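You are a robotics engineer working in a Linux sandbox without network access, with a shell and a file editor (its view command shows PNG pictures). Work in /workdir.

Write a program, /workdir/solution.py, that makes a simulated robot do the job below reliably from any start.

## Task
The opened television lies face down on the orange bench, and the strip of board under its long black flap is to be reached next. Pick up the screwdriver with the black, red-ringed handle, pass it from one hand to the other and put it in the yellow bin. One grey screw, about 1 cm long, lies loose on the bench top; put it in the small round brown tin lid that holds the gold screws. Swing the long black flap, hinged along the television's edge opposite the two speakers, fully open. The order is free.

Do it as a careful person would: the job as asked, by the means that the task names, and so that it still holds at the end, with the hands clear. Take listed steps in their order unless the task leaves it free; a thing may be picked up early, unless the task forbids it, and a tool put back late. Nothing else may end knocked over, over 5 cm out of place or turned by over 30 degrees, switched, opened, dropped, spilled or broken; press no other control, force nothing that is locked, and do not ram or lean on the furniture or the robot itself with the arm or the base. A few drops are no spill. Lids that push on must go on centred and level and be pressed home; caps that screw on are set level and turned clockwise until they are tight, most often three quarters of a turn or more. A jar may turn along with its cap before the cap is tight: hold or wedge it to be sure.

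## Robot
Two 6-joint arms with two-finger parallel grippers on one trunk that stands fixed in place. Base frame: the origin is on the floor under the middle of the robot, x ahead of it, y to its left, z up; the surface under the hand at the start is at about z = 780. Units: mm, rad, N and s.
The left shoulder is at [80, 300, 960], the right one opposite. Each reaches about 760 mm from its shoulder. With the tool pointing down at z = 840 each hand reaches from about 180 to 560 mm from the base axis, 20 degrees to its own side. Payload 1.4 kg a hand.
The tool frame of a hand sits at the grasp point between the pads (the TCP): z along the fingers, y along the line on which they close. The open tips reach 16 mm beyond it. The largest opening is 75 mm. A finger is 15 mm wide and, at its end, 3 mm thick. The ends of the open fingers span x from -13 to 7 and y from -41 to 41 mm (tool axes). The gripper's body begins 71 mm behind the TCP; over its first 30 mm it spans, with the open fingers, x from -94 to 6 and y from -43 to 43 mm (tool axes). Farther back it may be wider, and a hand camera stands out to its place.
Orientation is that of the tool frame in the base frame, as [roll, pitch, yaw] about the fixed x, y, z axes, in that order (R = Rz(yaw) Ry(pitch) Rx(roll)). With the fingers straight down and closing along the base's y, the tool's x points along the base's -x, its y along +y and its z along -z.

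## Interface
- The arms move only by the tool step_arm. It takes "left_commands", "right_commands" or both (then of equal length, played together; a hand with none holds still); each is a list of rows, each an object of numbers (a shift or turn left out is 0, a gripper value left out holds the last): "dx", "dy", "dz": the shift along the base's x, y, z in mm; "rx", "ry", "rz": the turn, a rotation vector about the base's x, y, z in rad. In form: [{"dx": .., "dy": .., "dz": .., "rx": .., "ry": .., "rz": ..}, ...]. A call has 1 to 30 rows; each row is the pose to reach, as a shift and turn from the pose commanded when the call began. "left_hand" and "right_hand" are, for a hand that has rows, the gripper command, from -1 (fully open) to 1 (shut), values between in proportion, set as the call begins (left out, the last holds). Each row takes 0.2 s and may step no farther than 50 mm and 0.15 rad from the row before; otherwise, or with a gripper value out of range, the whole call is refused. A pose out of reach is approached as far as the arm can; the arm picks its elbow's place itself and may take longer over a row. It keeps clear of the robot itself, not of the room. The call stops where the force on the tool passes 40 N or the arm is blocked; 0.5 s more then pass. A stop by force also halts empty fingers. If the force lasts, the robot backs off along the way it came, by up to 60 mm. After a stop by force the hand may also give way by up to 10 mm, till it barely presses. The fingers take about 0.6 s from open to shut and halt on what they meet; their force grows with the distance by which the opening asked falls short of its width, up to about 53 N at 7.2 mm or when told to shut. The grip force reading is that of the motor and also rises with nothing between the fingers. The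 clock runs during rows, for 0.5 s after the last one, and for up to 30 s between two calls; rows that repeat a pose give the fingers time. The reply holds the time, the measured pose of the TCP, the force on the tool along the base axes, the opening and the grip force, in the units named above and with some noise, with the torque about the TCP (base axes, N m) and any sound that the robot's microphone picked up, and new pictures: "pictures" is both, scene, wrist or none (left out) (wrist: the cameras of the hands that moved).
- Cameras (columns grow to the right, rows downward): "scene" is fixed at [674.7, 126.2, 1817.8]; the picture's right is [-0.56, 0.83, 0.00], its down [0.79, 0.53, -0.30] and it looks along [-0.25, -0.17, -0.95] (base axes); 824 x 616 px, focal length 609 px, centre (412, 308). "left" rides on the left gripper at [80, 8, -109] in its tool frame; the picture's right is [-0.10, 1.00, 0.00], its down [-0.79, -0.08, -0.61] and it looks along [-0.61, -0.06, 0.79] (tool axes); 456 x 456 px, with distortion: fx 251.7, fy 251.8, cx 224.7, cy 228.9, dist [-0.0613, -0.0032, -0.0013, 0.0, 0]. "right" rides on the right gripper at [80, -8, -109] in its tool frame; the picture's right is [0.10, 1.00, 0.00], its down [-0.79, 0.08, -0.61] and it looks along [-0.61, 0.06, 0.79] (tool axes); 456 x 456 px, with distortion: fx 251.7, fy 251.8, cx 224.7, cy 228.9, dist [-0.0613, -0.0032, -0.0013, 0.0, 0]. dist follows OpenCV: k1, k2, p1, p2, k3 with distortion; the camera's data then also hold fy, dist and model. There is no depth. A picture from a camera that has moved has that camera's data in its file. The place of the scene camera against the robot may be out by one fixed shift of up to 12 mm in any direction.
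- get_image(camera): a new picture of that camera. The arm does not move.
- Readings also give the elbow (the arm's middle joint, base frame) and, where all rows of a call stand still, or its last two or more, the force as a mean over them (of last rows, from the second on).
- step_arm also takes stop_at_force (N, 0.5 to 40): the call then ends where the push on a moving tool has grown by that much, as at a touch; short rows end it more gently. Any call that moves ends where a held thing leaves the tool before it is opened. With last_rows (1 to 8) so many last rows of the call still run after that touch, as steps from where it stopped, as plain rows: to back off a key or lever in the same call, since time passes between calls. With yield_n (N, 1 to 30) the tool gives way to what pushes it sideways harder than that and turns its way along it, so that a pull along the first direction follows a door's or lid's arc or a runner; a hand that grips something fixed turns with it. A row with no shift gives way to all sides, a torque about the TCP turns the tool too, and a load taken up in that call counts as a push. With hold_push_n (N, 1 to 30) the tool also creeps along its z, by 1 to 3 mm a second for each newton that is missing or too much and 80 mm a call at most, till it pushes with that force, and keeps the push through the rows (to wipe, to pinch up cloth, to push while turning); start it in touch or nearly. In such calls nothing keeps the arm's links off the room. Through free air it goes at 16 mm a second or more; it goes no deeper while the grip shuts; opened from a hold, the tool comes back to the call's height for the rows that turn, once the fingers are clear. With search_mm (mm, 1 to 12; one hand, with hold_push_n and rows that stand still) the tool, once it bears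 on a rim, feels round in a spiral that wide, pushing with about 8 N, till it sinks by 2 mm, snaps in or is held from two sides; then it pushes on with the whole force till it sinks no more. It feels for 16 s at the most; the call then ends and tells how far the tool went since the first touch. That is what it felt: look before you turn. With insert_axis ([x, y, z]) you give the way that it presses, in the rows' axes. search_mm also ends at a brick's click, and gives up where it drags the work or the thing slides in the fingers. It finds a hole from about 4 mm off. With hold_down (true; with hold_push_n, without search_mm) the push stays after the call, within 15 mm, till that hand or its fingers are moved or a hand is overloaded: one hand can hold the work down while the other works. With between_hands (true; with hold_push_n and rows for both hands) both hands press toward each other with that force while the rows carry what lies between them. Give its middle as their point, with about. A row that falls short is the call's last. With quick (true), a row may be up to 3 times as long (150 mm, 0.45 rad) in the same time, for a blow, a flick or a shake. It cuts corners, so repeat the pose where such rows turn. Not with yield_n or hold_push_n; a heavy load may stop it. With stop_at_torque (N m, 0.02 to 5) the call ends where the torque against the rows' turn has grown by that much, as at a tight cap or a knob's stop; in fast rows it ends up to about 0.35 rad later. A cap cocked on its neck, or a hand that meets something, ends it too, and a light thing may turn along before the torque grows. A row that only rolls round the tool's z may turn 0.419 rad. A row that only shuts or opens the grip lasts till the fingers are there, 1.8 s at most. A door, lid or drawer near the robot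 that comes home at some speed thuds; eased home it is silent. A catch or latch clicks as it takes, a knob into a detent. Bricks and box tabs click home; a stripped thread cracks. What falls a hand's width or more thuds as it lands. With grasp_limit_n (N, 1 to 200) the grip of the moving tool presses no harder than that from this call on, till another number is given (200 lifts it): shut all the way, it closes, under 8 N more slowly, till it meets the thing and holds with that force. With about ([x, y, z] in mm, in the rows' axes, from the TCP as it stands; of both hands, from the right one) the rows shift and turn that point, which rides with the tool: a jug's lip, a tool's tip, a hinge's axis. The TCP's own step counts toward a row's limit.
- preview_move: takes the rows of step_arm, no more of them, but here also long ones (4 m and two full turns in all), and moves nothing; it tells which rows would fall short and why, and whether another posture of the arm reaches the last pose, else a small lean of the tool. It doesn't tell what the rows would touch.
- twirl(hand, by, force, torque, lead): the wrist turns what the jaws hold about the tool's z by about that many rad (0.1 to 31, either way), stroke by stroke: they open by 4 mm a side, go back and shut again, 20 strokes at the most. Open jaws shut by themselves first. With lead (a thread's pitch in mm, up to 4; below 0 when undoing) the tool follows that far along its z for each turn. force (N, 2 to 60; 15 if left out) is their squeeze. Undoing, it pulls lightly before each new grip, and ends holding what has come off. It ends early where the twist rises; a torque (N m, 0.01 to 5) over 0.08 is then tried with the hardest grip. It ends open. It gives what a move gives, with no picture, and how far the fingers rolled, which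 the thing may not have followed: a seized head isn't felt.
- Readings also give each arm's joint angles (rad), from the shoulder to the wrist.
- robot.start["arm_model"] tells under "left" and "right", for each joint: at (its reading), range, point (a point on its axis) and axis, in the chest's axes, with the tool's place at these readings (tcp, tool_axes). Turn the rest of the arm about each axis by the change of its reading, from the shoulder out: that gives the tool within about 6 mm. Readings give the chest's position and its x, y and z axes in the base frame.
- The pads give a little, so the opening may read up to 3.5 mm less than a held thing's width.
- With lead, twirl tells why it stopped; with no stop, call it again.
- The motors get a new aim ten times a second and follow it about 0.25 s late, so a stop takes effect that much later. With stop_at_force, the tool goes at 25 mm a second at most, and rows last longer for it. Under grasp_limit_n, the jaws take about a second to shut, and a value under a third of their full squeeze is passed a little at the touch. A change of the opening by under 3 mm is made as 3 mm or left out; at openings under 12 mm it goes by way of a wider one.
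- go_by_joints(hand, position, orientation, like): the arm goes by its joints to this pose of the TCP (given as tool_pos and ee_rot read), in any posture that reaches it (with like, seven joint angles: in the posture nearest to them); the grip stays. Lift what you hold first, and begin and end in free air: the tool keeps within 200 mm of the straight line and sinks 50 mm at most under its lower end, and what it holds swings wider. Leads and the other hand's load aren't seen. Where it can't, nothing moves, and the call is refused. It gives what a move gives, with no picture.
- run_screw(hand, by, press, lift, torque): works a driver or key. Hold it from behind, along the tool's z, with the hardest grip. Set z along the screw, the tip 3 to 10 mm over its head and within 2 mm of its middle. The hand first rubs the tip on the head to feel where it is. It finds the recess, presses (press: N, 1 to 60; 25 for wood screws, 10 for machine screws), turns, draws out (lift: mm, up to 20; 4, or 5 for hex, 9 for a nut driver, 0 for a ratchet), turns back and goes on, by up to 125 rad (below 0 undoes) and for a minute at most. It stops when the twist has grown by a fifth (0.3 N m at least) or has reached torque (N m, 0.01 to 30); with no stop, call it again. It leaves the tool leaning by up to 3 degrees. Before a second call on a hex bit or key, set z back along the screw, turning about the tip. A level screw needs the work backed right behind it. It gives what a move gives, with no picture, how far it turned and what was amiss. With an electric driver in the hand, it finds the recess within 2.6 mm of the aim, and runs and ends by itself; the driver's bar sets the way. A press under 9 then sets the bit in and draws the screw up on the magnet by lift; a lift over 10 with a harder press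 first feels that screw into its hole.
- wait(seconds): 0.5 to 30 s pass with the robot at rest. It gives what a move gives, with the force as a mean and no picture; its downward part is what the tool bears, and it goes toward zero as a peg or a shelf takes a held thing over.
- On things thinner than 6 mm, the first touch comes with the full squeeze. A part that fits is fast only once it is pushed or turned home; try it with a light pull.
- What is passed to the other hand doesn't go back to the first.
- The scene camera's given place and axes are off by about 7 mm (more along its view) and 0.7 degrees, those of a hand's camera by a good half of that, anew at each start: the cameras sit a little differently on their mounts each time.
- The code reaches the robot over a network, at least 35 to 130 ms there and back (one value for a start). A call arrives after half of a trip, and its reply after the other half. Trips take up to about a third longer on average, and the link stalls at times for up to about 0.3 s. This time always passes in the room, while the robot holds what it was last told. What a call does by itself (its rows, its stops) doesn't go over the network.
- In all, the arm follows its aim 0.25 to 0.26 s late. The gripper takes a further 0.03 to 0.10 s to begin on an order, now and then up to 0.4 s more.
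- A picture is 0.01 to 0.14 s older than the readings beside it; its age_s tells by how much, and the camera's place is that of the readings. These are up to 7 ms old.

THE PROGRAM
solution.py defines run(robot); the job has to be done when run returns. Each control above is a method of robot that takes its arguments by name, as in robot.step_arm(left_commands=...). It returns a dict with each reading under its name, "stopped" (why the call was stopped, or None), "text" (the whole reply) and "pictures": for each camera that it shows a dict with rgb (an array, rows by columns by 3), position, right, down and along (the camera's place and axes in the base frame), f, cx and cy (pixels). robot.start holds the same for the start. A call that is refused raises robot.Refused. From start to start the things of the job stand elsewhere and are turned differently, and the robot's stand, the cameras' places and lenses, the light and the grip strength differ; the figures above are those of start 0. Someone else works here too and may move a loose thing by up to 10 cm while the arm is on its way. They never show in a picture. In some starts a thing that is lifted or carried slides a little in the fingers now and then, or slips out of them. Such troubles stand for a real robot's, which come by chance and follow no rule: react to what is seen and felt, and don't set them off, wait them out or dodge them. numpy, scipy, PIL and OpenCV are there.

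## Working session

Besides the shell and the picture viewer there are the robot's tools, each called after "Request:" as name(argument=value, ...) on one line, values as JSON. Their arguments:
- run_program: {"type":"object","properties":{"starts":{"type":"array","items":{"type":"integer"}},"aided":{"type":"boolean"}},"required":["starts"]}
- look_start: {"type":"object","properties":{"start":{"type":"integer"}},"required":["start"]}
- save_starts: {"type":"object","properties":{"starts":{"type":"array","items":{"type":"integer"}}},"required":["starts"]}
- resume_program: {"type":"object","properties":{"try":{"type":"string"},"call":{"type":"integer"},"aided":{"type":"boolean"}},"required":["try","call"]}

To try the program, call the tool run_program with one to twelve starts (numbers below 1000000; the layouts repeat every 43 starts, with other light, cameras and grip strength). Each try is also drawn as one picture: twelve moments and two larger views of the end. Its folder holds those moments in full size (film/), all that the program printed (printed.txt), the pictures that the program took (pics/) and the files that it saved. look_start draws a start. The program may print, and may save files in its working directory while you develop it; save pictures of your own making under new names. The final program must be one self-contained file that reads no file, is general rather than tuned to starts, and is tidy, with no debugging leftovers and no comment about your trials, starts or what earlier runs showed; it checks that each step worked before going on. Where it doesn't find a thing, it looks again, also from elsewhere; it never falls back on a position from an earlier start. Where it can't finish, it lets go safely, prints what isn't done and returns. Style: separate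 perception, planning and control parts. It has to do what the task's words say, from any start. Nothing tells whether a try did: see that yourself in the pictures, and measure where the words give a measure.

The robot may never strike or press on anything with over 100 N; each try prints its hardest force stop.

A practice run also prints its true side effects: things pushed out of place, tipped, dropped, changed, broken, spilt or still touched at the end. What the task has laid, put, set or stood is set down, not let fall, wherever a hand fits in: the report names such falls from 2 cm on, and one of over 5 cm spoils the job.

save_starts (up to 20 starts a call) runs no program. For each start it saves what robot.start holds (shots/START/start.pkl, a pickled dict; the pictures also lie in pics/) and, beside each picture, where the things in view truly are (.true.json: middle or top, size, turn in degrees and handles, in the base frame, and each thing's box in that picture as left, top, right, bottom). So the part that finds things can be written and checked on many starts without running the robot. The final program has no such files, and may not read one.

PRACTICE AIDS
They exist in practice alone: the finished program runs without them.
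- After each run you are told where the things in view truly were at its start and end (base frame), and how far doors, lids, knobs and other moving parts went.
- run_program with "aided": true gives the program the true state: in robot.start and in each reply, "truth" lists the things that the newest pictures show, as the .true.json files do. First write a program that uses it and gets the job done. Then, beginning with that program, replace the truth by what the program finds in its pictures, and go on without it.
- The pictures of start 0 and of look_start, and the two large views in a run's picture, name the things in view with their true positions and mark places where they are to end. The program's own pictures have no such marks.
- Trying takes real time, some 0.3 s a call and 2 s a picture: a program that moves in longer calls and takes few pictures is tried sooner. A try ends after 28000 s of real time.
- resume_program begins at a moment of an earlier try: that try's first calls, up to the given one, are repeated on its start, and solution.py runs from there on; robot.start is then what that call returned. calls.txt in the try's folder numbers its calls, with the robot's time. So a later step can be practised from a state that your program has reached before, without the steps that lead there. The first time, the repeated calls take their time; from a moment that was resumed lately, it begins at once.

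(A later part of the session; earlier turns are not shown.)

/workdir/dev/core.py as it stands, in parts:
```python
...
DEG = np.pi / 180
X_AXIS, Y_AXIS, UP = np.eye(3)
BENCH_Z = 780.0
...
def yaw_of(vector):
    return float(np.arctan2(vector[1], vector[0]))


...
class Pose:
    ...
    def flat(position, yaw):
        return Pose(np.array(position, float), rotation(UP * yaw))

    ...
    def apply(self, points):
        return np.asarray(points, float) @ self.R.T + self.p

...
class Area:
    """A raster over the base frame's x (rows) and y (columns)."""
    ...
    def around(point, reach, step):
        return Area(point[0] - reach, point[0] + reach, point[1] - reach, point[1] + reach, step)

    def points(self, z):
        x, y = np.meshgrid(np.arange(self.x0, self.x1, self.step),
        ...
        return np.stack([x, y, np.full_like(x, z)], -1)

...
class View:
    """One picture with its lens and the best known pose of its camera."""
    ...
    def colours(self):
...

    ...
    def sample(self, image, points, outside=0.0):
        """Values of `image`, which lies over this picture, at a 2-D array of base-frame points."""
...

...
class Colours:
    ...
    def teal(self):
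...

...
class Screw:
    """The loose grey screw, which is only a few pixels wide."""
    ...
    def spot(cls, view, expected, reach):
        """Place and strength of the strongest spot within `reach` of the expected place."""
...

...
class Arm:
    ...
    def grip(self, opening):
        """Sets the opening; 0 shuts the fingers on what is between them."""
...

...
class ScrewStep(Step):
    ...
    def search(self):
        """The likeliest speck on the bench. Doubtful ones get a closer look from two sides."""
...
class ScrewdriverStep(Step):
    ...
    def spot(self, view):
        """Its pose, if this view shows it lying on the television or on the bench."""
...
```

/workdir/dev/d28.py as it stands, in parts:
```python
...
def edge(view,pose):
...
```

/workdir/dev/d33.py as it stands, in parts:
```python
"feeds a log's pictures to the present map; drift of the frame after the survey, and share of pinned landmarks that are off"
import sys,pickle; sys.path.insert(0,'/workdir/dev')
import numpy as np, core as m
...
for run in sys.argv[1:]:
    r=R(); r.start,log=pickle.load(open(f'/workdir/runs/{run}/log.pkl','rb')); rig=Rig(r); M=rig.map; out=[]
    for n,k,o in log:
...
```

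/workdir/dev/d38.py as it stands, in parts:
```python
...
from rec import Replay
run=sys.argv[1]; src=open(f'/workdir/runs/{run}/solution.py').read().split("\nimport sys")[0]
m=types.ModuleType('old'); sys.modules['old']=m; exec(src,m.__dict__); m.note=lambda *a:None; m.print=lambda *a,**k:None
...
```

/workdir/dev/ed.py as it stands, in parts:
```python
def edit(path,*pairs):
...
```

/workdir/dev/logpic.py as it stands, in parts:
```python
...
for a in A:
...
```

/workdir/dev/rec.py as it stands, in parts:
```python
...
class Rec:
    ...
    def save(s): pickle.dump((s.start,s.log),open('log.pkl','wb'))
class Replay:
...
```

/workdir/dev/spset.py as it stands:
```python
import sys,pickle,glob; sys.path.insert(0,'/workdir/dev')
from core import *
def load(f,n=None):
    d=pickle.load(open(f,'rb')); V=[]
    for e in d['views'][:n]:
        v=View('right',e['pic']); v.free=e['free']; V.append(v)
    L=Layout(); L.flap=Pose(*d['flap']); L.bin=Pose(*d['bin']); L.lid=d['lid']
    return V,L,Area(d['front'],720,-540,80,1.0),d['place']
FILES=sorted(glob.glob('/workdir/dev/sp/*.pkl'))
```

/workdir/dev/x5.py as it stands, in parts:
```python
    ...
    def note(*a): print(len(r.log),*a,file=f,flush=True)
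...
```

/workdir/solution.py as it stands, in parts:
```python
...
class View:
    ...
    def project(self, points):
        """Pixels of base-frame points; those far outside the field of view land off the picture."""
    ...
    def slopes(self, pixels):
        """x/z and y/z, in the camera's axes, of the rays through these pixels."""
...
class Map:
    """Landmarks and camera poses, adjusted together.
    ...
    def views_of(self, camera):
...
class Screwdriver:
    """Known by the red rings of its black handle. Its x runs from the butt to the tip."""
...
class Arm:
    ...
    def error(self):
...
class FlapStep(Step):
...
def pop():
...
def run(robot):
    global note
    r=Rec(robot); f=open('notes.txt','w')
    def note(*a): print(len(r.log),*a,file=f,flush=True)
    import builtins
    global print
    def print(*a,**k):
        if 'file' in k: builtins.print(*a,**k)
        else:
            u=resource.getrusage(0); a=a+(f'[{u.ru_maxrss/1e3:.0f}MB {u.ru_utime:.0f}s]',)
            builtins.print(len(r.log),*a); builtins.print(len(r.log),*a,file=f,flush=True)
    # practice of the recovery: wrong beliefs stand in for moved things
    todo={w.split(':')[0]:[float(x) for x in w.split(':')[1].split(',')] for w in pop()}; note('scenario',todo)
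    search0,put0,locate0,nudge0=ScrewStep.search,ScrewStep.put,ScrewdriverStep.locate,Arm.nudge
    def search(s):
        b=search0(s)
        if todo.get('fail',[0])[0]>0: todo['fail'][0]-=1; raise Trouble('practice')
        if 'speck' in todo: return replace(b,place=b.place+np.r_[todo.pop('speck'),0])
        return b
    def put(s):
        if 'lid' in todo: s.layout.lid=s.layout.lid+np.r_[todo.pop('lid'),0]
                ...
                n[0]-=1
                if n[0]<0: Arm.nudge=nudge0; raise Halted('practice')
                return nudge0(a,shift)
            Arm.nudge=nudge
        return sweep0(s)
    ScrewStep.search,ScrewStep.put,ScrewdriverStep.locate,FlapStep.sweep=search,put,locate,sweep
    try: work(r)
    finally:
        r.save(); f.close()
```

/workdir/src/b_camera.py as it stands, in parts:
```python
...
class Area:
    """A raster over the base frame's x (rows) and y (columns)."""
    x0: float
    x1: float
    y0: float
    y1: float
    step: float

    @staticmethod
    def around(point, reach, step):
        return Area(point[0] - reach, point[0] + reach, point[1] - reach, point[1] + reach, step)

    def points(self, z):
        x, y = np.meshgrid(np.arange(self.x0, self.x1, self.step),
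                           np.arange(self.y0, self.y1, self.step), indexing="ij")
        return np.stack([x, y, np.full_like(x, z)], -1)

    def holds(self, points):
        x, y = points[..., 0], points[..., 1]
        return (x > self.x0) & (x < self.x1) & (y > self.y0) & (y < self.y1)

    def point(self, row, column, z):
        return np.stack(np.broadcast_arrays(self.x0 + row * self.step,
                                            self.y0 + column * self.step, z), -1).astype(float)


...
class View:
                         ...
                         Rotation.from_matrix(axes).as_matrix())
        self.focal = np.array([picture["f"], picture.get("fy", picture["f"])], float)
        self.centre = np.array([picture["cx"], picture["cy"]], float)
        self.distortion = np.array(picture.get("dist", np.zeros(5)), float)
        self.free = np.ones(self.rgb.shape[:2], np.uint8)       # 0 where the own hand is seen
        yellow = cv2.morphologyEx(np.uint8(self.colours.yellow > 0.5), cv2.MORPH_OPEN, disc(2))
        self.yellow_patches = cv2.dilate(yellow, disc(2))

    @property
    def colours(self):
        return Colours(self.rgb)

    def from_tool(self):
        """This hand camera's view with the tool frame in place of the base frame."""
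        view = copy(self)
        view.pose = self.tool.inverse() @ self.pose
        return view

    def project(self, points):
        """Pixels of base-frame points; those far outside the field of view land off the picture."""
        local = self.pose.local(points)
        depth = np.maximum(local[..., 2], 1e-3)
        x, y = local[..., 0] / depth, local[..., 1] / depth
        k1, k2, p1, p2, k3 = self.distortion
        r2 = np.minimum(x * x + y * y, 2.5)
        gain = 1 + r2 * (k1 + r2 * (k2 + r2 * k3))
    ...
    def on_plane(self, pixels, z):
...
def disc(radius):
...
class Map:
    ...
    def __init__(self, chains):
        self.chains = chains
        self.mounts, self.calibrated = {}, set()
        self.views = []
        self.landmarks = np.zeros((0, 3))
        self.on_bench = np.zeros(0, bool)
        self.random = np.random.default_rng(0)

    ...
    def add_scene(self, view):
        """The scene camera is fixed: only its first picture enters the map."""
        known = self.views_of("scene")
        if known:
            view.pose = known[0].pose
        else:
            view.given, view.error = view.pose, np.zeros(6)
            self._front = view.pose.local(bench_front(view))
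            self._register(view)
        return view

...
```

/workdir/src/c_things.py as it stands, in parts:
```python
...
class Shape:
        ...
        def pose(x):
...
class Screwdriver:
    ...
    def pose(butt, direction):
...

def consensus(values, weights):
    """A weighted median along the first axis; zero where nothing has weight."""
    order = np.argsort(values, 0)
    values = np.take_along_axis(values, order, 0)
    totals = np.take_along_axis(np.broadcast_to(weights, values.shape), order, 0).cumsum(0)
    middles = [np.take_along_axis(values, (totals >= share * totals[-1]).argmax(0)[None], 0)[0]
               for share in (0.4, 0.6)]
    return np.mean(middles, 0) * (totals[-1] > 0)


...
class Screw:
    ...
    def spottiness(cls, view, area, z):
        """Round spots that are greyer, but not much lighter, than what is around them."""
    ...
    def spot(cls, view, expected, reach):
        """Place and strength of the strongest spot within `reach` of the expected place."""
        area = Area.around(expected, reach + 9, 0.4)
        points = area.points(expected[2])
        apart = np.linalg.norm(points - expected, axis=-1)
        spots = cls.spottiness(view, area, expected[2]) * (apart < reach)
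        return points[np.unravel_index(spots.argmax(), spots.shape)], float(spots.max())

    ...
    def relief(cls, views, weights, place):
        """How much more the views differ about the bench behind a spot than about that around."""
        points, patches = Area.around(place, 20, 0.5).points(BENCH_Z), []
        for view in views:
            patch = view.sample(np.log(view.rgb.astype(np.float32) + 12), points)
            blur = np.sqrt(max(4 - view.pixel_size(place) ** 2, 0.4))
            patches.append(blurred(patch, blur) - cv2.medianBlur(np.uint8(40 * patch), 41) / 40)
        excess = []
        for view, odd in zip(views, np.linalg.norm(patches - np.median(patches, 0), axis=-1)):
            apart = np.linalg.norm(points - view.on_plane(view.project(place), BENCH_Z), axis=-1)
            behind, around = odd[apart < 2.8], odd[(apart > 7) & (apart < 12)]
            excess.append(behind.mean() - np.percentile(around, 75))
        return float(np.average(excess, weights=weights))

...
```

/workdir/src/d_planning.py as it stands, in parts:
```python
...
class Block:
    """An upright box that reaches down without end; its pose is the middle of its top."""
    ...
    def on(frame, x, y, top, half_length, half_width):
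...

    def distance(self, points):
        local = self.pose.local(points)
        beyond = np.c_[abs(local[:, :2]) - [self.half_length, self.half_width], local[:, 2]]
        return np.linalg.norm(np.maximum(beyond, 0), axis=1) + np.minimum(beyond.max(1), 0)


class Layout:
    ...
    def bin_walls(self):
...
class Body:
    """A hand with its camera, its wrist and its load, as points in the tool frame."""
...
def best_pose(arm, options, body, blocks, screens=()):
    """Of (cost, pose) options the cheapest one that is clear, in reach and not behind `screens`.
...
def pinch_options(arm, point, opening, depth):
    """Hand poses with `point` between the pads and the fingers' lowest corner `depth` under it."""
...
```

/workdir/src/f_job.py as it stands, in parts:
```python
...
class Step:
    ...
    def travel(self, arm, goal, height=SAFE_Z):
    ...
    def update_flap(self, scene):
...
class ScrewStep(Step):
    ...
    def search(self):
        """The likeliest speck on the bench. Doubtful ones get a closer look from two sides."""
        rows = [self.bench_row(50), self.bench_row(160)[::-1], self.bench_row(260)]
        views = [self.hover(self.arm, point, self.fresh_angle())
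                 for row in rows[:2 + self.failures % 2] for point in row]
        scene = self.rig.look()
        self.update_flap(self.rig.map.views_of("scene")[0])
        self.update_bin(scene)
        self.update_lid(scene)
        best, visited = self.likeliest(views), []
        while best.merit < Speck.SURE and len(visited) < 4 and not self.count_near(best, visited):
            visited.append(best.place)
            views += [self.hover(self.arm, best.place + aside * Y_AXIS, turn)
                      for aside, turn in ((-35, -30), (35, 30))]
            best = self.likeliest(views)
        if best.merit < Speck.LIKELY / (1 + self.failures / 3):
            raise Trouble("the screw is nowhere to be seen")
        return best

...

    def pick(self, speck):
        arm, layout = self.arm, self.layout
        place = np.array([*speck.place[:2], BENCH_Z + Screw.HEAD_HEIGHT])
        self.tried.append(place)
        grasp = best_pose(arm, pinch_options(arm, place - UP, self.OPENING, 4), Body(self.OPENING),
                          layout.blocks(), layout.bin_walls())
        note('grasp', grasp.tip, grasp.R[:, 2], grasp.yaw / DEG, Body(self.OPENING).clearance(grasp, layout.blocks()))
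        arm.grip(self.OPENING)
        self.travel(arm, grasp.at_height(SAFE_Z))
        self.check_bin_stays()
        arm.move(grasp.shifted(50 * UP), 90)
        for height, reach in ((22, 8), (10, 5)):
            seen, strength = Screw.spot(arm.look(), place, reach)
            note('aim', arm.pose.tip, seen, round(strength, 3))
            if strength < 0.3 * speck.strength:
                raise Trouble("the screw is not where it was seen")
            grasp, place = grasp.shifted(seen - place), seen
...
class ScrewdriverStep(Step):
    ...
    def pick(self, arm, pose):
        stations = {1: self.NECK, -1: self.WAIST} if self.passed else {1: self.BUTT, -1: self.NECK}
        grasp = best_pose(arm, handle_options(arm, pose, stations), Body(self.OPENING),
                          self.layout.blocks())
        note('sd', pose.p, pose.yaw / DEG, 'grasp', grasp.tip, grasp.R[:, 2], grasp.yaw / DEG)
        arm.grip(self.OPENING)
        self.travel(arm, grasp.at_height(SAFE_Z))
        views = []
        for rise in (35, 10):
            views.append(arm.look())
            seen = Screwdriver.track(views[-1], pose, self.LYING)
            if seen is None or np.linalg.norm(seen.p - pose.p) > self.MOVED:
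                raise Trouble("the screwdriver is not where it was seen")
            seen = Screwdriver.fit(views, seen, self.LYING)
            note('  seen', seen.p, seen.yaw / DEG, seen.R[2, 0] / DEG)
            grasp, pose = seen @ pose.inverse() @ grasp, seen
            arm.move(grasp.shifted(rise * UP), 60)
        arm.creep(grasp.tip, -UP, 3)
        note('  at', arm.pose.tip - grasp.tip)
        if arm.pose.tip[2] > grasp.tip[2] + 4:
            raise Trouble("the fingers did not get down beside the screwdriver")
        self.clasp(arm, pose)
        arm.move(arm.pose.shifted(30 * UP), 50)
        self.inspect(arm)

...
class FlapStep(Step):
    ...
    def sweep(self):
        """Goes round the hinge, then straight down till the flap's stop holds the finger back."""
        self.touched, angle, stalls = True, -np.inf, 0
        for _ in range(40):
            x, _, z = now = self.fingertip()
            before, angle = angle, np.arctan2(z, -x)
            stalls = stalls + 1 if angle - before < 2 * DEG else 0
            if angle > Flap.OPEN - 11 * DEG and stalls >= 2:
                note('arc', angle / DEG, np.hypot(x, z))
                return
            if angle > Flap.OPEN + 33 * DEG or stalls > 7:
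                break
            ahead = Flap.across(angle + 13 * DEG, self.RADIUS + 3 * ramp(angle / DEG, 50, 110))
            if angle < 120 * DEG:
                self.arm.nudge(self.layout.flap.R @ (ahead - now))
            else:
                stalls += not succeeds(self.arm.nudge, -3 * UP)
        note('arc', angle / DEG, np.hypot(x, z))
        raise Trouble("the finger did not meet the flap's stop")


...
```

View /workdir/v/m.png

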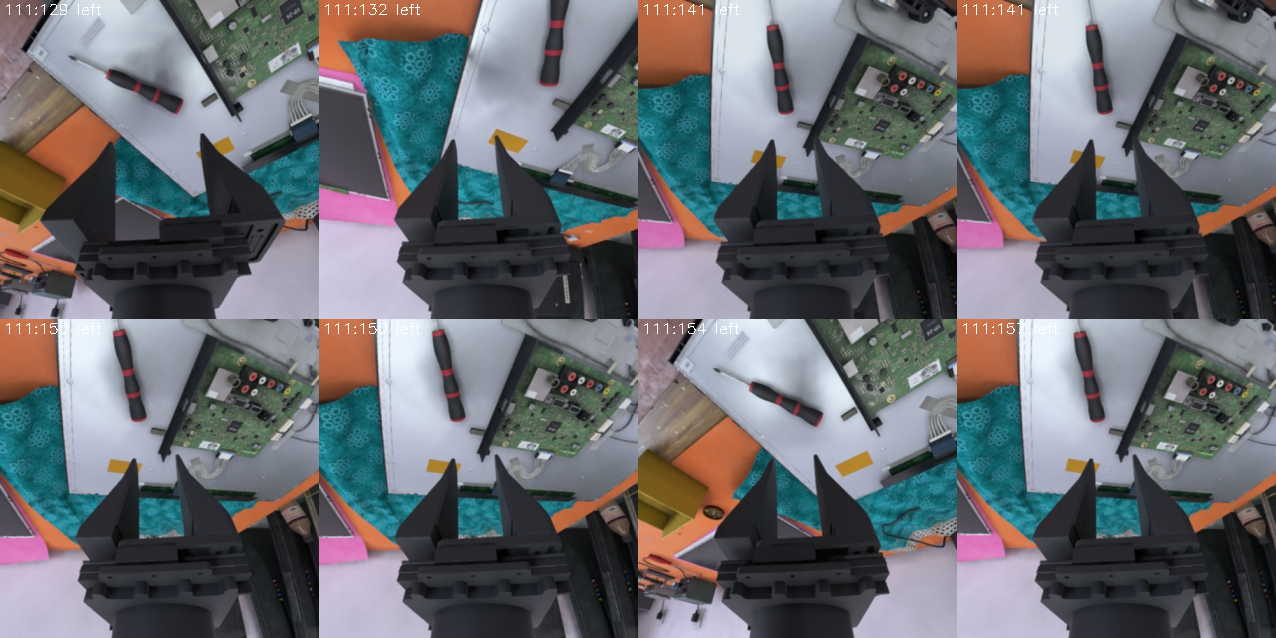

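```bash
cd /workdir; python3 dev/logpic.py 026_start111:47,49,60,66 -c 0,0,456,456,.7,4; cat dev/d33.py | head -40; cat > dev/d39.py <<'E'
import sys,types,resource,os; sys.path.insert(0,'/workdir/dev')
from rec import Replay
import numpy as np
run=sys.argv[1]; src=open(f'/workdir/runs/{run}/solution.py').read()
src=src.replace("r=Rec(robot)","r=robot").replace("len(r.log)","r.i").replace("open('notes.txt','w')","open('/tmp/notes.txt','w')").replace("r.save(); ","").replace("in pop()}","in SCEN}")
m=types.ModuleType('old'); sys.modules['old']=m; m.SCEN=sys.argv[3:]; exec(src,m.__dict__)
r=Replay(f'/workdir/runs/{run}/log.pkl'); r.log=r.log[:int(sys.argv[2])]
reg=m.Map._register
def register(s,view):
    before=view.error.copy(); reg(s,view)
    sc=s.views_of('scene')[0]
    f=view.features; k=f.landmarks>=0
    res=np.linalg.norm(view.slopes(view.project(s.landmarks[f.landmarks[k]]))-f.slopes[k],axis=1)*view.focal[0] if k.any() else np.zeros(1)
    print(r.i,view.camera,'n',k.sum(),'bench',s.on_bench[f.landmarks[k]].sum(),'res',np.percentile(res,[50,90]).round(1),'err',(view.error/m.DEG).round(1),'jump',(abs(view.error-before).max()/m.DEG).round(1),'scene',sc.error[:3].round(0),(sc.error[3:]/m.DEG).round(1))
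    m.MAP=s
m.Map._register=register
tr=m.Screwdriver.track.__func__
def track(cls,view,guess,slack):
    p=tr(cls,view,guess,slack); print('   track',guess.p,p and p.p,getattr(cls,'last',None)); return p
m.Screwdriver.track=classmethod(track)
try: m.run(r)
except r.End: pass
E
python3 dev/d39.py 026_start111 192 speck:60,-40 lid:-50,70 sd:60,-50 flap:4 2>&1 | cut -c1-170 | awk 'NR<14 || NR%5==0 || NR>46'
```

```text
4
"feeds a log's pictures to the present map; drift of the frame after the survey, and share of pinned landmarks that are off"
import sys,pickle; sys.path.insert(0,'/workdir/dev')
import numpy as np, core as m
from core import *
np.set_printoptions(precision=1,suppress=True,linewidth=200,legacy='1.25')
class R:
    Refused=KeyError
for run in sys.argv[1:]:
    r=R(); r.start,log=pickle.load(open(f'/workdir/runs/{run}/log.pkl','rb')); rig=Rig(r); M=rig.map; out=[]
    for n,k,o in log:
        if 't' in o:
            rig.readings=dict(o); [a.sense() for a in rig.arms]
        if n!='get_image': continue
        c=k['camera']
        if c=='scene': M.add_scene(View(c,o['pictures'][c])); continue
        a=getattr(rig,c); M.add_hand(View(c,o['pictures'][c]),a.posture,hand_pieces(a.opening))
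        if len(M.views_of(c))==4: M.calibrate(c)
        if len(M.views) in (5,9,17): out.append((M.views[0].on_plane([[412,308]],780)[0][:2],M.on_bench.sum()))
        if len(M.views)==17: break
    print(run,*[f'{p} n{n};' for p,n in out],'L',rig.left.error/DEG,'R',rig.right.error/DEG,flush=True)
5 scene n 0 bench 0 res [0. 0.] err [0. 0. 0. 0. 0. 0.] jump 0.0 scene [0. 0. 0.] [0. 0. 0.]
7 left n 70 bench 0 res [0.  0.1] err [ 0.1 -0.2 -0.1 -2.3 -1.   0.8] jump 2.3 scene [7. 3. 5.] [ 0.3 -0.3 -0.2]
9 left n 180 bench 0 res [0.1 0.3] err [ 0.3 -0.2 -0.2 -2.3 -0.5  0.9] jump 0.4 scene [ 9.  6. -8.] [ 0.4 -0.3 -0.2]
11 left n 206 bench 0 res [0.1 0.2] err [ 0.2 -0.1 -0.6 -2.3 -0.8  0.5] jump 0.4 scene [ 9.  8. -1.] [ 0.3 -0.5 -0.3]
13 left n 245 bench 0 res [0.1 0.4] err [ 0.2 -0.1 -0.7 -2.4 -0.3  0.6] jump 0.1 scene [10.  9. -2.] [ 0.2 -0.4 -0.3]
16 right n 230 bench 0 res [0.1 0.3] err [-2.4  0.5 -0.4  0.9 -0.1  0.5] jump 2.4 scene [5. 5. 1.] [ 0.4 -0.  -1.4]
18 right n 297 bench 0 res [0.1 0.3] err [-2.2  0.8 -0.4  0.9  0.   0.8] jump 0.4 scene [5. 5. 0.] [ 0.4 -0.1 -1.4]
21 right n 363 bench 11 res [0.1 0.3] err [-1.9  0.8  0.2  0.7 -0.9  1.2] jump 0.9 scene [12.  1. -1.] [ 0.7  0.7 -1.6]
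23 right n 416 bench 18 res [0.1 0.4] err [-2.5  0.6  0.6  0.5 -0.6  0.6] jump 0.4 scene [12.  1. -2.] [ 0.8  0.7 -1.5]
27 right n 324 bench 53 res [0.1 0.5] err [-2.   0.2  0.2  1.1 -0.7  1.2] jump 0.1 scene [13.  2. -2.] [ 0.8  0.6 -1.3]
29 right n 446 bench 81 res [0.2 0.4] err [-1.7  0.4 -0.3  1.2 -0.9  1.1] jump 0.3 scene [12.  1. -2.] [ 0.8  0.5 -1.3]
31 right n 178 bench 124 res [0.1 0.5] err [-1.7  0.3 -0.4  1.  -0.9  1.2] jump 0.2 scene [11.  1. -1.] [ 0.9  0.4 -1.3]
33 right n 117 bench 115 res [0.1 0.3] err [-1.5  0.2 -0.4  1.1 -0.9  1.3] jump 0.1 scene [12.  0. -1.] [ 0.9  0.5 -1.4]
37 right n 404 bench 9 res [0.1 0.3] err [-1.9  0.2 -0.3  1.  -0.9  1.4] jump 0.1 scene [11.  1. -1.] [ 0.9  0.4 -1.5]
62 Halted: stopped in row 10 (right hand): the held thing left the tool; the commanded pose is now the measured one [373MB 31s]
74 right n 133 bench 78 res [0.5 5.8] err [-0.8 -0.1 -0.4  1.4 -0.1  2.1] jump 0.8 scene [17.  1. -2.] [ 1.   0.8 -1.3]
84 right n 340 bench 92 res [0.4 9.4] err [-1.7  0.1 -0.7  1.4 -0.7  1.3] jump 0.4 scene [17.  3.  0.] [ 0.8  0.7 -1.2]
94 right n 163 bench 13 res [0.3 7. ] err [-1.7  0.4 -0.4  0.7 -0.6  1.2] jump 1.0 scene [16.  4. -1.] [ 0.8  0.6 -1.3]
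124 right n 28 bench 15 res [0.5 1.9] err [-1.8  0.1 -0.3  1.  -0.7  1.4] jump 0.1 scene [15.  3. -0.] [ 0.8  0.6 -1.4]
137 left n 478 bench 14 res [0.6 8.2] err [ 1.6  2.5 -1.7 -1.8  2.8  0.5] jump 2.2 scene [22.  2.  3.] [ 0.9  1.  -1.7]
   track [450.  116.3 808.5] [454.6 117.5 796.3] (array([0, 1, 2, 3]), array([0.1, 0.6, 0.3, 0.9]), 13.9)
141 Trouble: the screwdriver is not where it was seen [373MB 74s]
146 left n 216 bench 8 res [0.3 8.9] err [ 2.   3.6 -2.5 -1.6  2.5  0.4] jump 1.4 scene [25.  1.  2.] [ 0.9  1.1 -2. ]
150 left n 497 bench 0 res [0.3 1.9] err [ 2.2  3.8 -2.8 -1.4  3.2  0.6] jump 1.6 scene [27.  3.  2.] [ 0.8  1.2 -2.1]
   track [454.7 116.7 808.5] [456.  116.1 795.6] (array([0, 1, 2, 3]), array([0. , 0.6, 0.4, 0.9]), 14.6)
150 Trouble: the screwdriver is not where it was seen [373MB 78s]
154 left n 368 bench 26 res [0.3 1.7] err [ 1.9  4.2 -3.7 -0.9  2.8  0.3] jump 1.1 scene [29.  2.  4.] [ 0.8  1.3 -2.1]
157 left n 530 bench 0 res [0.3 1.5] err [ 2.   4.  -3.1 -1.1  3.3  0.5] jump 1.4 scene [30.  3.  3.] [ 0.8  1.4 -2. ]
   track [453.6 116.4 808.5] [455.5 116.2 795.9] (array([0, 1, 2, 3]), array([0. , 0.5, 0.5, 0.9]), 14.2)
157 Trouble: the screwdriver is not where it was seen [373MB 83s]
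161 left n 486 bench 18 res [0.3 4.9] err [ 2.   3.9 -3.2 -1.3  3.5  0.6] jump 1.4 scene [31.  1.  4.] [ 0.9  1.5 -2. ]
164 left n 503 bench 0 res [0.2 1.3] err [ 1.9  4.1 -3.3 -1.   3.2  0.5] jump 0.9 scene [33.  1.  4.] [ 0.9  1.5 -2.1]
   track [451.9 115.2 808.5] [455.3 116.  796.1] (array([0, 1, 2, 3]), array([0.1, 0.7, 0.4, 1. ]), 13.9)
164 Trouble: the screwdriver is not where it was seen [373MB 87s]
168 left n 273 bench 10 res [0.2 6.2] err [ 2.   4.3 -3.2 -1.2  2.8  0.7] jump 0.7 scene [33.  0.  4.] [ 0.9  1.6 -2.1]
171 left n 514 bench 0 res [0.2 1. ] err [ 2.2  4.1 -3.4 -0.9  3.2  0.5] jump 0.9 scene [34.  1.  4.] [ 0.9  1.6 -2.1]
   track [455.5 118.3 808.6] [455.9 116.2 795.2] (array([0, 1, 2, 3]), array([0.1, 0.6, 0.4, 0.8]), 15.0)
171 Trouble: the screwdriver is not where it was seen [373MB 92s]
175 left n 387 bench 30 res [0.3 1.9] err [ 1.7  4.3 -3.8 -0.6  2.7  0.2] jump 0.5 scene [35.  2.  6.] [ 0.9  1.7 -2.1]
178 left n 523 bench 0 res [0.2 1. ] err [ 1.8  4.2 -3.5 -0.7  3.1  0.3] jump 0.8 scene [35.  0.  5.] [ 0.9  1.7 -2.1]
   track [452.9 117.8 808.4] [455.1 116.6 796.5] (array([0, 1, 2, 3]), array([0.1, 0.6, 0.4, 0.9]), 13.4)
178 Trouble: the screwdriver is not where it was seen [373MB 97s]
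182 left n 526 bench 23 res [0.3 1.3] err [ 1.9  4.  -3.7 -0.9  3.4  0.6] jump 1.0 scene [35. -1.  5.] [ 1.   1.7 -2. ]
185 left n 505 bench 0 res [0.2 0.8] err [ 1.8  4.1 -3.4 -0.7  3.1  0.4] jump 0.5 scene [35.  0.  4.] [ 0.9  1.6 -2.1]
   track [451.8 115.9 808.5] [455.1 116.4 796.6] (array([0, 1, 2, 3]), array([0.1, 0.6, 0.4, 0.9]), 13.2)
185 Trouble: the screwdriver is not where it was seen [373MB 101s]
189 left n 271 bench 0 res [0.2 2.2] err [ 2.   2.5 -3.9  0.4  3.1 -0.8] jump 1.3 scene [42.  2.  7.] [ 0.8  2.1 -2.1]
191 left n 260 bench 0 res [0.2 0.8] err [ 1.8  2.1 -3.9 -0.7  1.9  0.1] jump 1.1 scene [42.  1.  8.] [ 0.9  2.1 -1.9]
```

View /workdir/v/m.png

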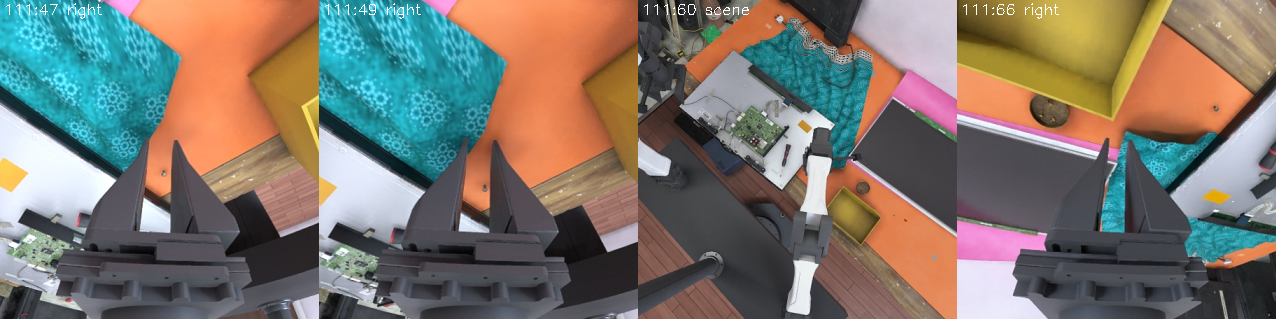

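```bash
cd /workdir; ls shots | tr '\n' ' '; python3 - <<'E'
import sys,pickle,glob,json,re,numpy as np,cv2
sys.path.insert(0,'dev')
from core import *
out={}
for d in sorted(glob.glob('runs/02[0-6]_start*')):
    try: t=open(d+'/notes.txt').read(); s,log=pickle.load(open(d+'/log.pkl','rb'))
    except Exception: continue
    st=int(d.split('start')[1])%43
    m=re.search(r'^(\d+) aim \[.*?\] \[(.*?)\]',t,re.M)
    if not m or st in out or 'scenario {\'s' in t: continue
    n,k,o=log[int(m[1])-1]; v=View('right',o['pictures']['right'])
    place=np.array(m[2].split(),float)
    # find the screw next to the fingers' axis in this very picture
    tool=Pose(np.array(o['right_tool_pos']),Rotation.from_euler('xyz',o['right_ee_rot']).as_matrix())
    g=tool.tip-45*UP; p,_=Screw.spot(v,g,10)
    P=Area.around(p,60,1).points(p[2]-3); teal=v.sample(v.colours.teal,P)>0.5
    out[st]=round(float(np.linalg.norm((P-p)[...,:2],axis=-1)[teal].min())) if teal.any() else 99
print(sorted(out.items(),key=lambda x:x[1]))
E
```

```text
0 1 10 11 12 13 14 15 16 17 18 19 2 20 21 22 23 24 25 26 27 28 29 3 4 5 6 7 8 9 Traceback (most recent call last):
  File "<stdin>", line 14, in <module>
KeyError: 'right_tool_pos'
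```

```bash
cd /workdir; python3 - <<'E'
import sys,pickle,glob,json,re,numpy as np,cv2
sys.path.insert(0,'dev')
from core import *
out={}
for d in sorted(glob.glob('runs/0[12][0-9]_start*'))[::-1]:
    st=int(d.split('start')[1])%43
    if st in out: continue
    try: t=open(d+'/notes.txt').read(); s,log=pickle.load(open(d+'/log.pkl','rb'))
    except Exception: continue
    m=re.search(r'^(\d+) aim \[.*?\] \[(.*?)\]',t,re.M)
    if not m or 'scenario {\'s' in t: continue
    n,k,o=log[int(m[1])-1]; v=View('right',o['pictures']['right']); o=log[int(m[1])-2][2]
    tool=Pose(np.array(o['right_tool_pos']),Rotation.from_euler('xyz',o['right_ee_rot']).as_matrix())
    g=tool.tip-45*UP; p,_=Screw.spot(v,g,10)
    P=Area.around(p,60,1).points(p[2]-3); teal=v.sample(v.colours.teal,P)>0.5
    out[st]=round(float(np.linalg.norm((P-p)[...,:2],axis=-1)[teal].min())) if teal.any() else 99
print(sorted(out.items(),key=lambda x:x[1]))
E
```

```text
[(16, 19), (13, 24), (12, 24), (20, 37), (19, 50), (2, 53), (4, 66), (5, 68), (24, 99), (23, 99), (7, 99), (3, 99), (29, 99), (18, 99), (15, 99), (14, 99), (22, 99), (17, 99), (11, 99), (10, 99), (9, 99), (8, 99), (6, 99), (28, 99), (27, 99)]
```

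```bash
cd /workdir; python3 - <<'E'
import sys; sys.path.insert(0,'dev')
from ed import edit
edit('c_things.py',
("""            apart = np.linalg.norm(points - view.on_plane(view.project(place), BENCH_Z), axis=-1)
            behind, around = odd[apart < 2.8], odd[(apart > 7) & (apart < 12)]
            excess.append(behind.mean() - np.percentile(around, 75))
""","""            apart = np.linalg.norm(points - view.on_plane(view.project(place), BENCH_Z), axis=-1)
            outward = odd.ravel()[apart.argsort(None)]
            excess.append(outward[:100].mean() - np.percentile(outward[600:1800], 75))
"""),
("""        spots = cls.spottiness(view, area, expected[2]) * (apart < reach)
""","""        cloth = cv2.dilate(view.sample(view.colours.teal, points), disc(4 / area.step)) > 0.5
        spots = cls.spottiness(view, area, expected[2]) * (apart < reach) * ~cloth
"""),
("""def consensus(values, weights):""",'''def nearest_cloth(view, place):
    """The point of the cloth next to a place on the bench, or None if that is far."""
    points = Area.around(place, 35, 1.0).points(BENCH_Z)
    cloth = points[view.sample(view.colours.teal, points) > 0.5]
    return min(cloth, key=lambda point: np.linalg.norm(point - place), default=None)


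def consensus(values, weights):'''),
)
edit('b_camera.py',
("""    @property
    def front(self):
        \"\"\"The x of the bench's front edge.\"\"\"
        return self.views_of("scene")[0].pose.apply(self._front)[0]
""","""    @property
    def overview(self):
        \"\"\"The scene camera's first view, with both arms out of the way.\"\"\"
        return self.views_of("scene")[0]

    @property
    def front(self):
        \"\"\"The x of the bench's front edge.\"\"\"
        return self.overview.pose.apply(self._front)[0]
"""),
("""        known = self.views_of("scene")
        if known:
            view.pose = known[0].pose
""","""        if self.views_of("scene"):
            view.pose = self.overview.pose
"""),
("""        self.views = []
""","""        self.views, self._front = [], None
"""),
)
edit('d_planning.py',
("""    def distance(self, points):
        local = self.pose.local(points)
""","""    @staticmethod
    def behind(edge, place, top):
        \"\"\"A block that begins at the point `edge` and faces `place`.\"\"\"
        return Block.on(Pose.flat(edge, yaw_of(edge - place)), 20, 0, top, 20, 20)

    def distance(self, points):
        local = self.pose.local(points)
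"""))
edit('f_job.py',
('self.update_flap(self.rig.map.views_of("scene")[0])','self.update_flap(self.rig.map.overview)'),
(("    def pick(self, speck):","        arm.grip(self.OPENING)\n        self.travel(arm, grasp"),'''    def plan_grasp(self, place):
        blocks, cloth = self.layout.blocks(), nearest_cloth(self.rig.map.overview, place)
        if cloth is not None:
            blocks.append(Block.behind(cloth, place, BENCH_Z + 6))
        options = pinch_options(self.arm, place - UP, self.OPENING, 4)
        return best_pose(self.arm, options, Body(self.OPENING), blocks, self.layout.bin_walls())

    def pick(self, speck):
        arm, place = self.arm, np.array([*speck.place[:2], BENCH_Z + Screw.HEAD_HEIGHT])
        self.tried.append(place)
        grasp = self.plan_grasp(place)
        note('grasp', grasp.tip, grasp.R[:, 2], grasp.yaw / DEG, nearest_cloth(self.rig.map.overview, place))
'''),
("if seen is None or np.linalg.norm(seen.p - pose.p) > self.MOVED:","if seen is None or np.linalg.norm((seen.p - pose.p)[:2]) > self.MOVED:"),
("before, angle = angle, np.arctan2(z, -x)","before, angle = angle, np.pi / 2 + np.arctan2(x, z)"),
)
E
python3 -c "
import numpy as np
for a in (-20,0,10,90,145,179,200): x,z=-np.cos(np.radians(a)),np.sin(np.radians(a)); print(round(np.degrees(np.pi/2+np.arctan2(x,z))),end=' ')"; dev/build.sh dev/x5.py; cat dev/d37.py; sed -n '/^def best_pose/,/^def hover/p' src/d_planning.py | head -3
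```

```text
-20 0 10 90 145 179 200 from spset import *
import time
for f in FILES[int(sys.argv[1])::2]:
    V,L,A,truth=load(f); t=time.time(); S=Screw.specks(V,A,[L.bin.apply(Bin.corners)],L.on_open_bench)
    ok=[s for s in S if np.linalg.norm((s.place-truth)[:2])<5]; no=[s for s in S if s not in ok] if 0 else [s for s in S if np.linalg.norm((s.place-truth)[:2])>=9]
    print(f.split('/')[-1][1:-4].replace('start',''),len(V),'%.3f/%.3f'%(max(s.merit for s in ok),max(s.merit for s in no)),'%.0fs'%(time.time()-t),end='; ')
def best_pose(arm, options, body, blocks, screens=()):
    """Of (cost, pose) options the cheapest one that is clear, in reach and not behind `screens`.
```

```bash
cd /workdir/dev; (python3 d37.py 0 > /tmp/a.txt 2>&1 &) ; python3 d37.py 1 2>&1 | fold -w 200; sleep 20; fold -w 200 /tmp/a.txt; cat > queue.txt <<'E'
flap:4
flap:9
flap:12
E
```

```text
18_1 12 0.036/0.002 2s; 18_26 8 0.229/0.004 3s; 18_9 8 0.199/0.002 2s; 19_10 12 0.030/0.001 2s; 19_16 8 0.205/0.001 2s; 19_5 8 0.266/0.001 2s; 20_17 12 0.037/0.004 3s; 20_27 8 0.252/0.005 2s; 20_47 8 
0.232/0.003 2s; 20_57 12 0.037/0.000 3s; 21_56 8 0.249/0.001 2s; 21_61 12 0.061/0.009 3s; 21_63 8 0.192/0.000 3s; 21_71 12 0.061/0.005 4s; 22_49 12 0.234/0.008 3s; 22_51 8 0.086/0.010 3s; 22_71 12 0.0
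44/0.003 3s; 23_51 8 0.082/0.004 2s; 23_54 12 0.015/0.004 2s; 18_0 8 0.179/0.002 2s; 18_21 8 0.194/0.007 2s; 18_7 12 0.054/0.032 3s; 19_0 8 0.185/0.002 3s; 19_11 12 0.028/0.016 3s; 19_24 8 0.082/0.002 2s; 20_12 8 0.188/0.001 3s; 20_23 12 0.066/0.000 3s; 20_45 8 
0.218/0.001 3s; 20_56 8 0.246/0.001 3s; 21_45 8 0.214/0.001 3s; 21_58 8 0.251/0.001 2s; 21_62 8 0.190/0.000 3s; 21_65 12 0.046/0.003 3s; 22_46 8 0.146/0.001 2s; 22_50 8 0.080/0.003 3s; 22_62 8 0.200/0
.001 2s; 23_49 12 0.226/0.015 3s; 23_52 8 0.234/0.001 2s; 23_55 8 0.197/0.008 2s; 
```

Request:
run_program(starts=[59,142,98,111])

```text
start 59: the program ran to its end; ended at 301 s after 177 calls; force stops 0; side effects: none; picture: runs/027_start59/film.png
truly, at the start (base frame, mm): black cross-head screwdriver middle [437.0, 86.0, 807.0], turned -150.0 degrees; salvage bin middle [518.0, -364.0, 817.0], turned -169.0 degrees; tin lid middle [558.0, -208.0, 784.0], turned -172.0 degrees; source board cover middle [638.0, 311.0, 808.0], turned to -0.0 degrees (shut 0.0, open 130.0); board screw middle [387.0, 288.0, 804.0], turned -85.0 degrees; speaker lead plug middle [396.0, 335.0, 808.0], turned 170.0 degrees; right speaker lead middle [377.0, 282.0, 803.0]; tape on the bracket middle [350.0, 292.0, 801.0], its own corners [[338.0, 331.0, 801.0], [345.0, 251.0, 801.0], [363.0, 253.0, 801.0], [355.0, 333.0, 801.0]], 100% lying open; key lead plug middle [434.0, 339.0, 808.0], turned 169.0 degrees; key lead middle [388.0, 346.0, 802.0]; left speaker lead middle [364.0, 362.0, 806.0]; backlight lead plug middle [455.0, 341.0, 808.0], turned 170.0 degrees; main board middle [461.0, 253.0, 812.0], turned 170.0 degrees; key and sensor board middle [319.0, 286.0, 795.0], turned -85.0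 degrees; tape over the leads middle [445.0, 370.0, 800.0], its own corners [[410.0, 354.0, 799.0], [484.0, 370.0, 799.0], [481.0, 386.0, 799.0], [406.0, 370.0, 799.0]], 100% lying open; board screw middle [395.0, 203.0, 804.0], turned -85.0 degrees
truly, at the end (base frame, mm): black cross-head screwdriver middle [518.0, -362.0, 790.0], turned 97.0 degrees; salvage bin middle [517.0, -364.0, 817.0], turned -169.0 degrees; tin lid middle [558.0, -210.0, 784.0], turned -172.0 degrees; source board cover middle [666.0, 314.0, 816.0], turned to 116.9 degrees (shut 0.0, open 130.0); left speaker middle [327.0, 404.0, 813.0], turned -85.0 degrees; left speaker lead middle [364.0, 362.0, 806.0]; backlight lead middle [409.0, 467.0, 801.0]; tape on the backlight lead middle [420.0, 500.0, 799.0], its own corners [[388.0, 481.0, 799.0], [456.0, 503.0, 799.0], [451.0, 519.0, 799.0], [383.0, 497.0, 799.0]], 100% lying open; key lead middle [388.0, 346.0, 802.0]; key and sensor board middle [319.0, 286.0, 795.0], turned -85.0 degrees; tape on the bracket middle [350.0, 292.0, 801.0], its own corners [[338.0, 331.0, 801.0], [345.0, 251.0, 801.0], [363.0, 253.0, 801.0], [355.0, 333.0, 801.0]], 100% lying open; tape over the leads middle [445.0, 370.0, 800.0], its own corners [[410.0, 354.0, 799.0], [484.0, 370.0, 799.0], [481.0, 386.0, 799.0], [406.0, 370.0, 799.0]], 100% lying open; right speaker lead middle [377.0, 282.0, 803.0]; television bezel middle [483.0, 302.0, 789.0], turned -85.0 degrees; main board middle [461.0, 253.0, 812.0], turned 164.0 degrees; opened television middle [490.0, 303.0, 801.0], turned -85.0 degrees
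truly, parts that move: source board cover turns from 0 (shut) to 130 (open) degrees: -0 at the start, -0 to 116.9 on the way, 116.9 at the end
172 Halted: practice [318MB 48s]
177 Done. [321MB 49s]

start 142: the program ran to its end; ended at 333 s after 212 calls; force stops 0; side effects: none; picture: runs/027_start142/film.png
truly, at the start (base frame, mm): black cross-head screwdriver middle [437.0, 36.0, 807.0], turned -150.0 degrees; salvage bin middle [481.0, -331.0, 817.0], turned 37.0 degrees; tin lid middle [465.0, -179.0, 784.0], turned -179.0 degrees; source board cover middle [638.0, 261.0, 808.0], turned to -0.0 degrees (shut 0.0, open 130.0); speaker lead plug middle [396.0, 285.0, 808.0], turned 170.0 degrees; key lead middle [388.0, 296.0, 802.0]; key lead plug middle [434.0, 289.0, 808.0], turned 169.0 degrees; left speaker lead middle [364.0, 312.0, 806.0]; backlight lead plug middle [455.0, 291.0, 808.0], turned 170.0 degrees; tape over the leads middle [445.0, 320.0, 800.0], its own corners [[410.0, 304.0, 799.0], [484.0, 320.0, 799.0], [481.0, 336.0, 799.0], [406.0, 320.0, 799.0]], 100% lying open; board screw middle [387.0, 238.0, 804.0], turned -85.0 degrees; right speaker lead middle [377.0, 232.0, 803.0]; tape on the bracket middle [350.0, 242.0, 801.0], its own corners [[338.0, 281.0, 801.0], [345.0, 201.0, 801.0], [363.0, 203.0, 801.0], [355.0, 283.0, 801.0]], 100% lying open; left speaker middle [327.0, 354.0, 813.0], turned -85.0 degrees; television bezel middle [483.0, 252.0, 789.0], turned -85.0 degrees; key and sensor board middle [319.0, 236.0, 795.0], turned -85.0 degrees
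truly, at the end (base frame, mm): black cross-head screwdriver middle [466.0, -384.0, 790.0], turned 126.0 degrees; salvage bin middle [463.0, -386.0, 817.0], turned 37.0 degrees; tin lid middle [465.0, -179.0, 784.0], turned -179.0 degrees; source board cover middle [672.0, 264.0, 813.0], turned to 130.0 degrees (shut 0.0, open 130.0); left speaker middle [331.0, 355.0, 813.0], turned -85.0 degrees; backlight lead middle [413.0, 418.0, 801.0]; tape on the backlight lead middle [424.0, 451.0, 799.0], its own corners [[392.0, 432.0, 799.0], [460.0, 454.0, 799.0], [455.0, 470.0, 799.0], [387.0, 449.0, 799.0]], 100% lying open; left speaker lead middle [367.0, 313.0, 806.0]; key lead middle [391.0, 298.0, 802.0]; tape over the leads middle [449.0, 321.0, 800.0], its own corners [[413.0, 305.0, 799.0], [488.0, 321.0, 799.0], [484.0, 337.0, 799.0], [410.0, 321.0, 799.0]], 100% lying open; key lead plug middle [437.0, 290.0, 808.0], turned 168.0 degrees; tape on the bracket middle [353.0, 244.0, 801.0], its own corners [[341.0, 283.0, 801.0], [348.0, 203.0, 801.0], [366.0, 204.0, 801.0], [359.0, 284.0, 801.0]], 100% lying open; key and sensor board middle [322.0, 237.0, 795.0], turned -85.0 degrees; right speaker lead middle [379.0, 234.0, 803.0]; television bezel middle [486.0, 253.0, 789.0], turned -85.0 degrees; opened television middle [493.0, 254.0, 801.0], turned -85.0 degrees
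truly, parts that move: source board cover turns from 0 (shut) to 130 (open) degrees: -0 at the start, -0 to 130 on the way, 130 at the end
165 Halted: practice [346MB 46s]
212 Done. [367MB 51s]

start 98: the program ran to its end; ended at 302 s after 184 calls; force stops 1, the hardest at 40 N; side effects: none; picture: runs/027_start98/film.png
truly, at the start (base frame, mm): black cross-head screwdriver middle [387.0, 36.0, 807.0], turned -150.0 degrees; salvage bin middle [458.0, -436.0, 817.0], turned -162.0 degrees; spare screw middle [457.0, -116.0, 784.0], turned 174.0 degrees; tin lid middle [376.0, -191.0, 784.0], turned 11.0 degrees; source board cover middle [588.0, 261.0, 808.0], turned to -0.0 degrees (shut 0.0, open 130.0); backlight lead plug middle [405.0, 291.0, 808.0], turned 170.0 degrees; key lead plug middle [384.0, 289.0, 808.0], turned 169.0 degrees; tape over the leads middle [395.0, 320.0, 800.0], its own corners [[360.0, 304.0, 799.0], [434.0, 320.0, 799.0], [431.0, 336.0, 799.0], [356.0, 320.0, 799.0]], 100% lying open; speaker lead plug middle [346.0, 285.0, 808.0], turned 170.0 degrees; key lead middle [338.0, 296.0, 802.0]; board screw middle [456.0, 255.0, 805.0], turned -85.0 degrees; left speaker lead middle [314.0, 312.0, 806.0]; opened television middle [440.0, 253.0, 801.0], turned -85.0 degrees; board screw middle [337.0, 238.0, 804.0], turned -85.0 degrees; television bezel middle [433.0, 252.0, 789.0], turned -85.0 degrees; right speaker lead middle [327.0, 232.0, 803.0]
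truly, at the end (base frame, mm): black cross-head screwdriver middle [456.0, -437.0, 790.0], turned 105.0 degrees; salvage bin middle [458.0, -436.0, 817.0], turned -162.0 degrees; tin lid middle [376.0, -192.0, 784.0], turned 10.0 degrees; source board cover middle [620.0, 264.0, 813.0], turned to 130.0 degrees (shut 0.0, open 130.0); left speaker middle [279.0, 355.0, 813.0], turned -85.0 degrees; backlight lead middle [361.0, 417.0, 801.0]; tape on the backlight lead middle [371.0, 451.0, 799.0], its own corners [[340.0, 432.0, 799.0], [408.0, 453.0, 799.0], [403.0, 470.0, 799.0], [335.0, 448.0, 799.0]], 100% lying open; left speaker lead middle [315.0, 313.0, 806.0]; key lead middle [339.0, 297.0, 802.0]; tape over the leads middle [397.0, 321.0, 800.0], its own corners [[361.0, 304.0, 799.0], [436.0, 320.0, 799.0], [433.0, 337.0, 799.0], [358.0, 321.0, 799.0]], 100% lying open; tape on the bracket middle [302.0, 243.0, 801.0], its own corners [[289.0, 282.0, 801.0], [296.0, 202.0, 801.0], [314.0, 204.0, 801.0], [307.0, 284.0, 801.0]], 100% lying open; key and sensor board middle [270.0, 237.0, 795.0], turned -85.0 degrees; right speaker lead middle [328.0, 233.0, 803.0]; television bezel middle [434.0, 253.0, 789.0], turned -85.0 degrees; spare screw middle [367.0, -205.0, 786.0], turned 90.0 degrees; opened television middle [441.0, 254.0, 801.0], turned -85.0 degrees
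truly, parts that move: source board cover turns from 0 (shut) to 130 (open) degrees: -0 at the start, -0 to 130 on the way, 130 at the end
179 Halted: stopped in row 2 (left hand): the force on the tool passed its limit at 40 N (the readings are from after the stop); the commanded pose is now the measured one [337MB 46s]
184 Done. [353MB 48s]

start 111: the program ran to its end; ended at 347 s after 219 calls; force stops 0; side effects: none; picture: runs/027_start111/film.png
truly, at the start (base frame, mm): black cross-head screwdriver middle [387.0, 86.0, 807.0], turned -150.0 degrees; salvage bin middle [410.0, -233.0, 817.0], turned 5.0 degrees; tin lid middle [524.0, -200.0, 784.0], turned 173.0 degrees; source board cover middle [588.0, 311.0, 808.0], turned to -0.0 degrees (shut 0.0, open 130.0); key lead plug middle [384.0, 339.0, 808.0], turned 169.0 degrees; backlight lead plug middle [405.0, 341.0, 808.0], turned 170.0 degrees; speaker lead plug middle [346.0, 335.0, 808.0], turned 170.0 degrees; main board middle [411.0, 253.0, 812.0], turned 170.0 degrees; board screw middle [337.0, 288.0, 804.0], turned -85.0 degrees; board screw middle [456.0, 305.0, 805.0], turned -85.0 degrees; opened television middle [440.0, 303.0, 801.0], turned -85.0 degrees; television bezel middle [433.0, 302.0, 789.0], turned -85.0 degrees; right speaker lead middle [327.0, 282.0, 803.0]; tape over the leads middle [395.0, 370.0, 800.0], its own corners [[360.0, 354.0, 799.0], [434.0, 370.0, 799.0], [431.0, 386.0, 799.0], [356.0, 370.0, 799.0]], 100% lying open; key lead middle [338.0, 346.0, 802.0]; tape on the bracket middle [300.0, 292.0, 801.0], its own corners [[288.0, 331.0, 801.0], [295.0, 251.0, 801.0], [313.0, 253.0, 801.0], [305.0, 333.0, 801.0]], 100% lying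 open
truly, at the end (base frame, mm): black cross-head screwdriver middle [413.0, -229.0, 790.0], turned -86.0 degrees; salvage bin middle [409.0, -233.0, 817.0], turned 5.0 degrees; tin lid middle [524.0, -200.0, 784.0], turned 173.0 degrees; source board cover middle [620.0, 314.0, 813.0], turned to 130.0 degrees (shut 0.0, open 130.0); left speaker middle [279.0, 405.0, 813.0], turned -85.0 degrees; backlight lead middle [361.0, 467.0, 801.0]; left speaker lead middle [315.0, 363.0, 806.0]; tape on the backlight lead middle [372.0, 501.0, 799.0], its own corners [[340.0, 482.0, 799.0], [408.0, 503.0, 799.0], [403.0, 520.0, 799.0], [335.0, 498.0, 799.0]], 100% lying open; key lead middle [339.0, 347.0, 802.0]; tape over the leads middle [397.0, 371.0, 800.0], its own corners [[361.0, 354.0, 799.0], [436.0, 370.0, 799.0], [433.0, 387.0, 799.0], [358.0, 371.0, 799.0]], 100% lying open; key lead plug middle [386.0, 339.0, 808.0], turned 168.0 degrees; tape on the bracket middle [301.0, 293.0, 801.0], its own corners [[289.0, 332.0, 801.0], [296.0, 252.0, 801.0], [314.0, 254.0, 801.0], [307.0, 334.0, 801.0]], 100% lying open; key and sensor board middle [270.0, 287.0, 795.0], turned -85.0 degrees; right speaker lead middle [328.0, 283.0, 803.0]; television bezel middle [434.0, 303.0, 789.0], turned -85.0 degrees; opened television middle [441.0, 303.0, 801.0], turned -85.0 degrees
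truly, parts that move: source board cover turns from 0 (shut) to 130 (open) degrees: -0 at the start, -0 to 130 on the way, 130 at the end
172 Halted: practice [329MB 43s]
219 Done. [333MB 47s]
```

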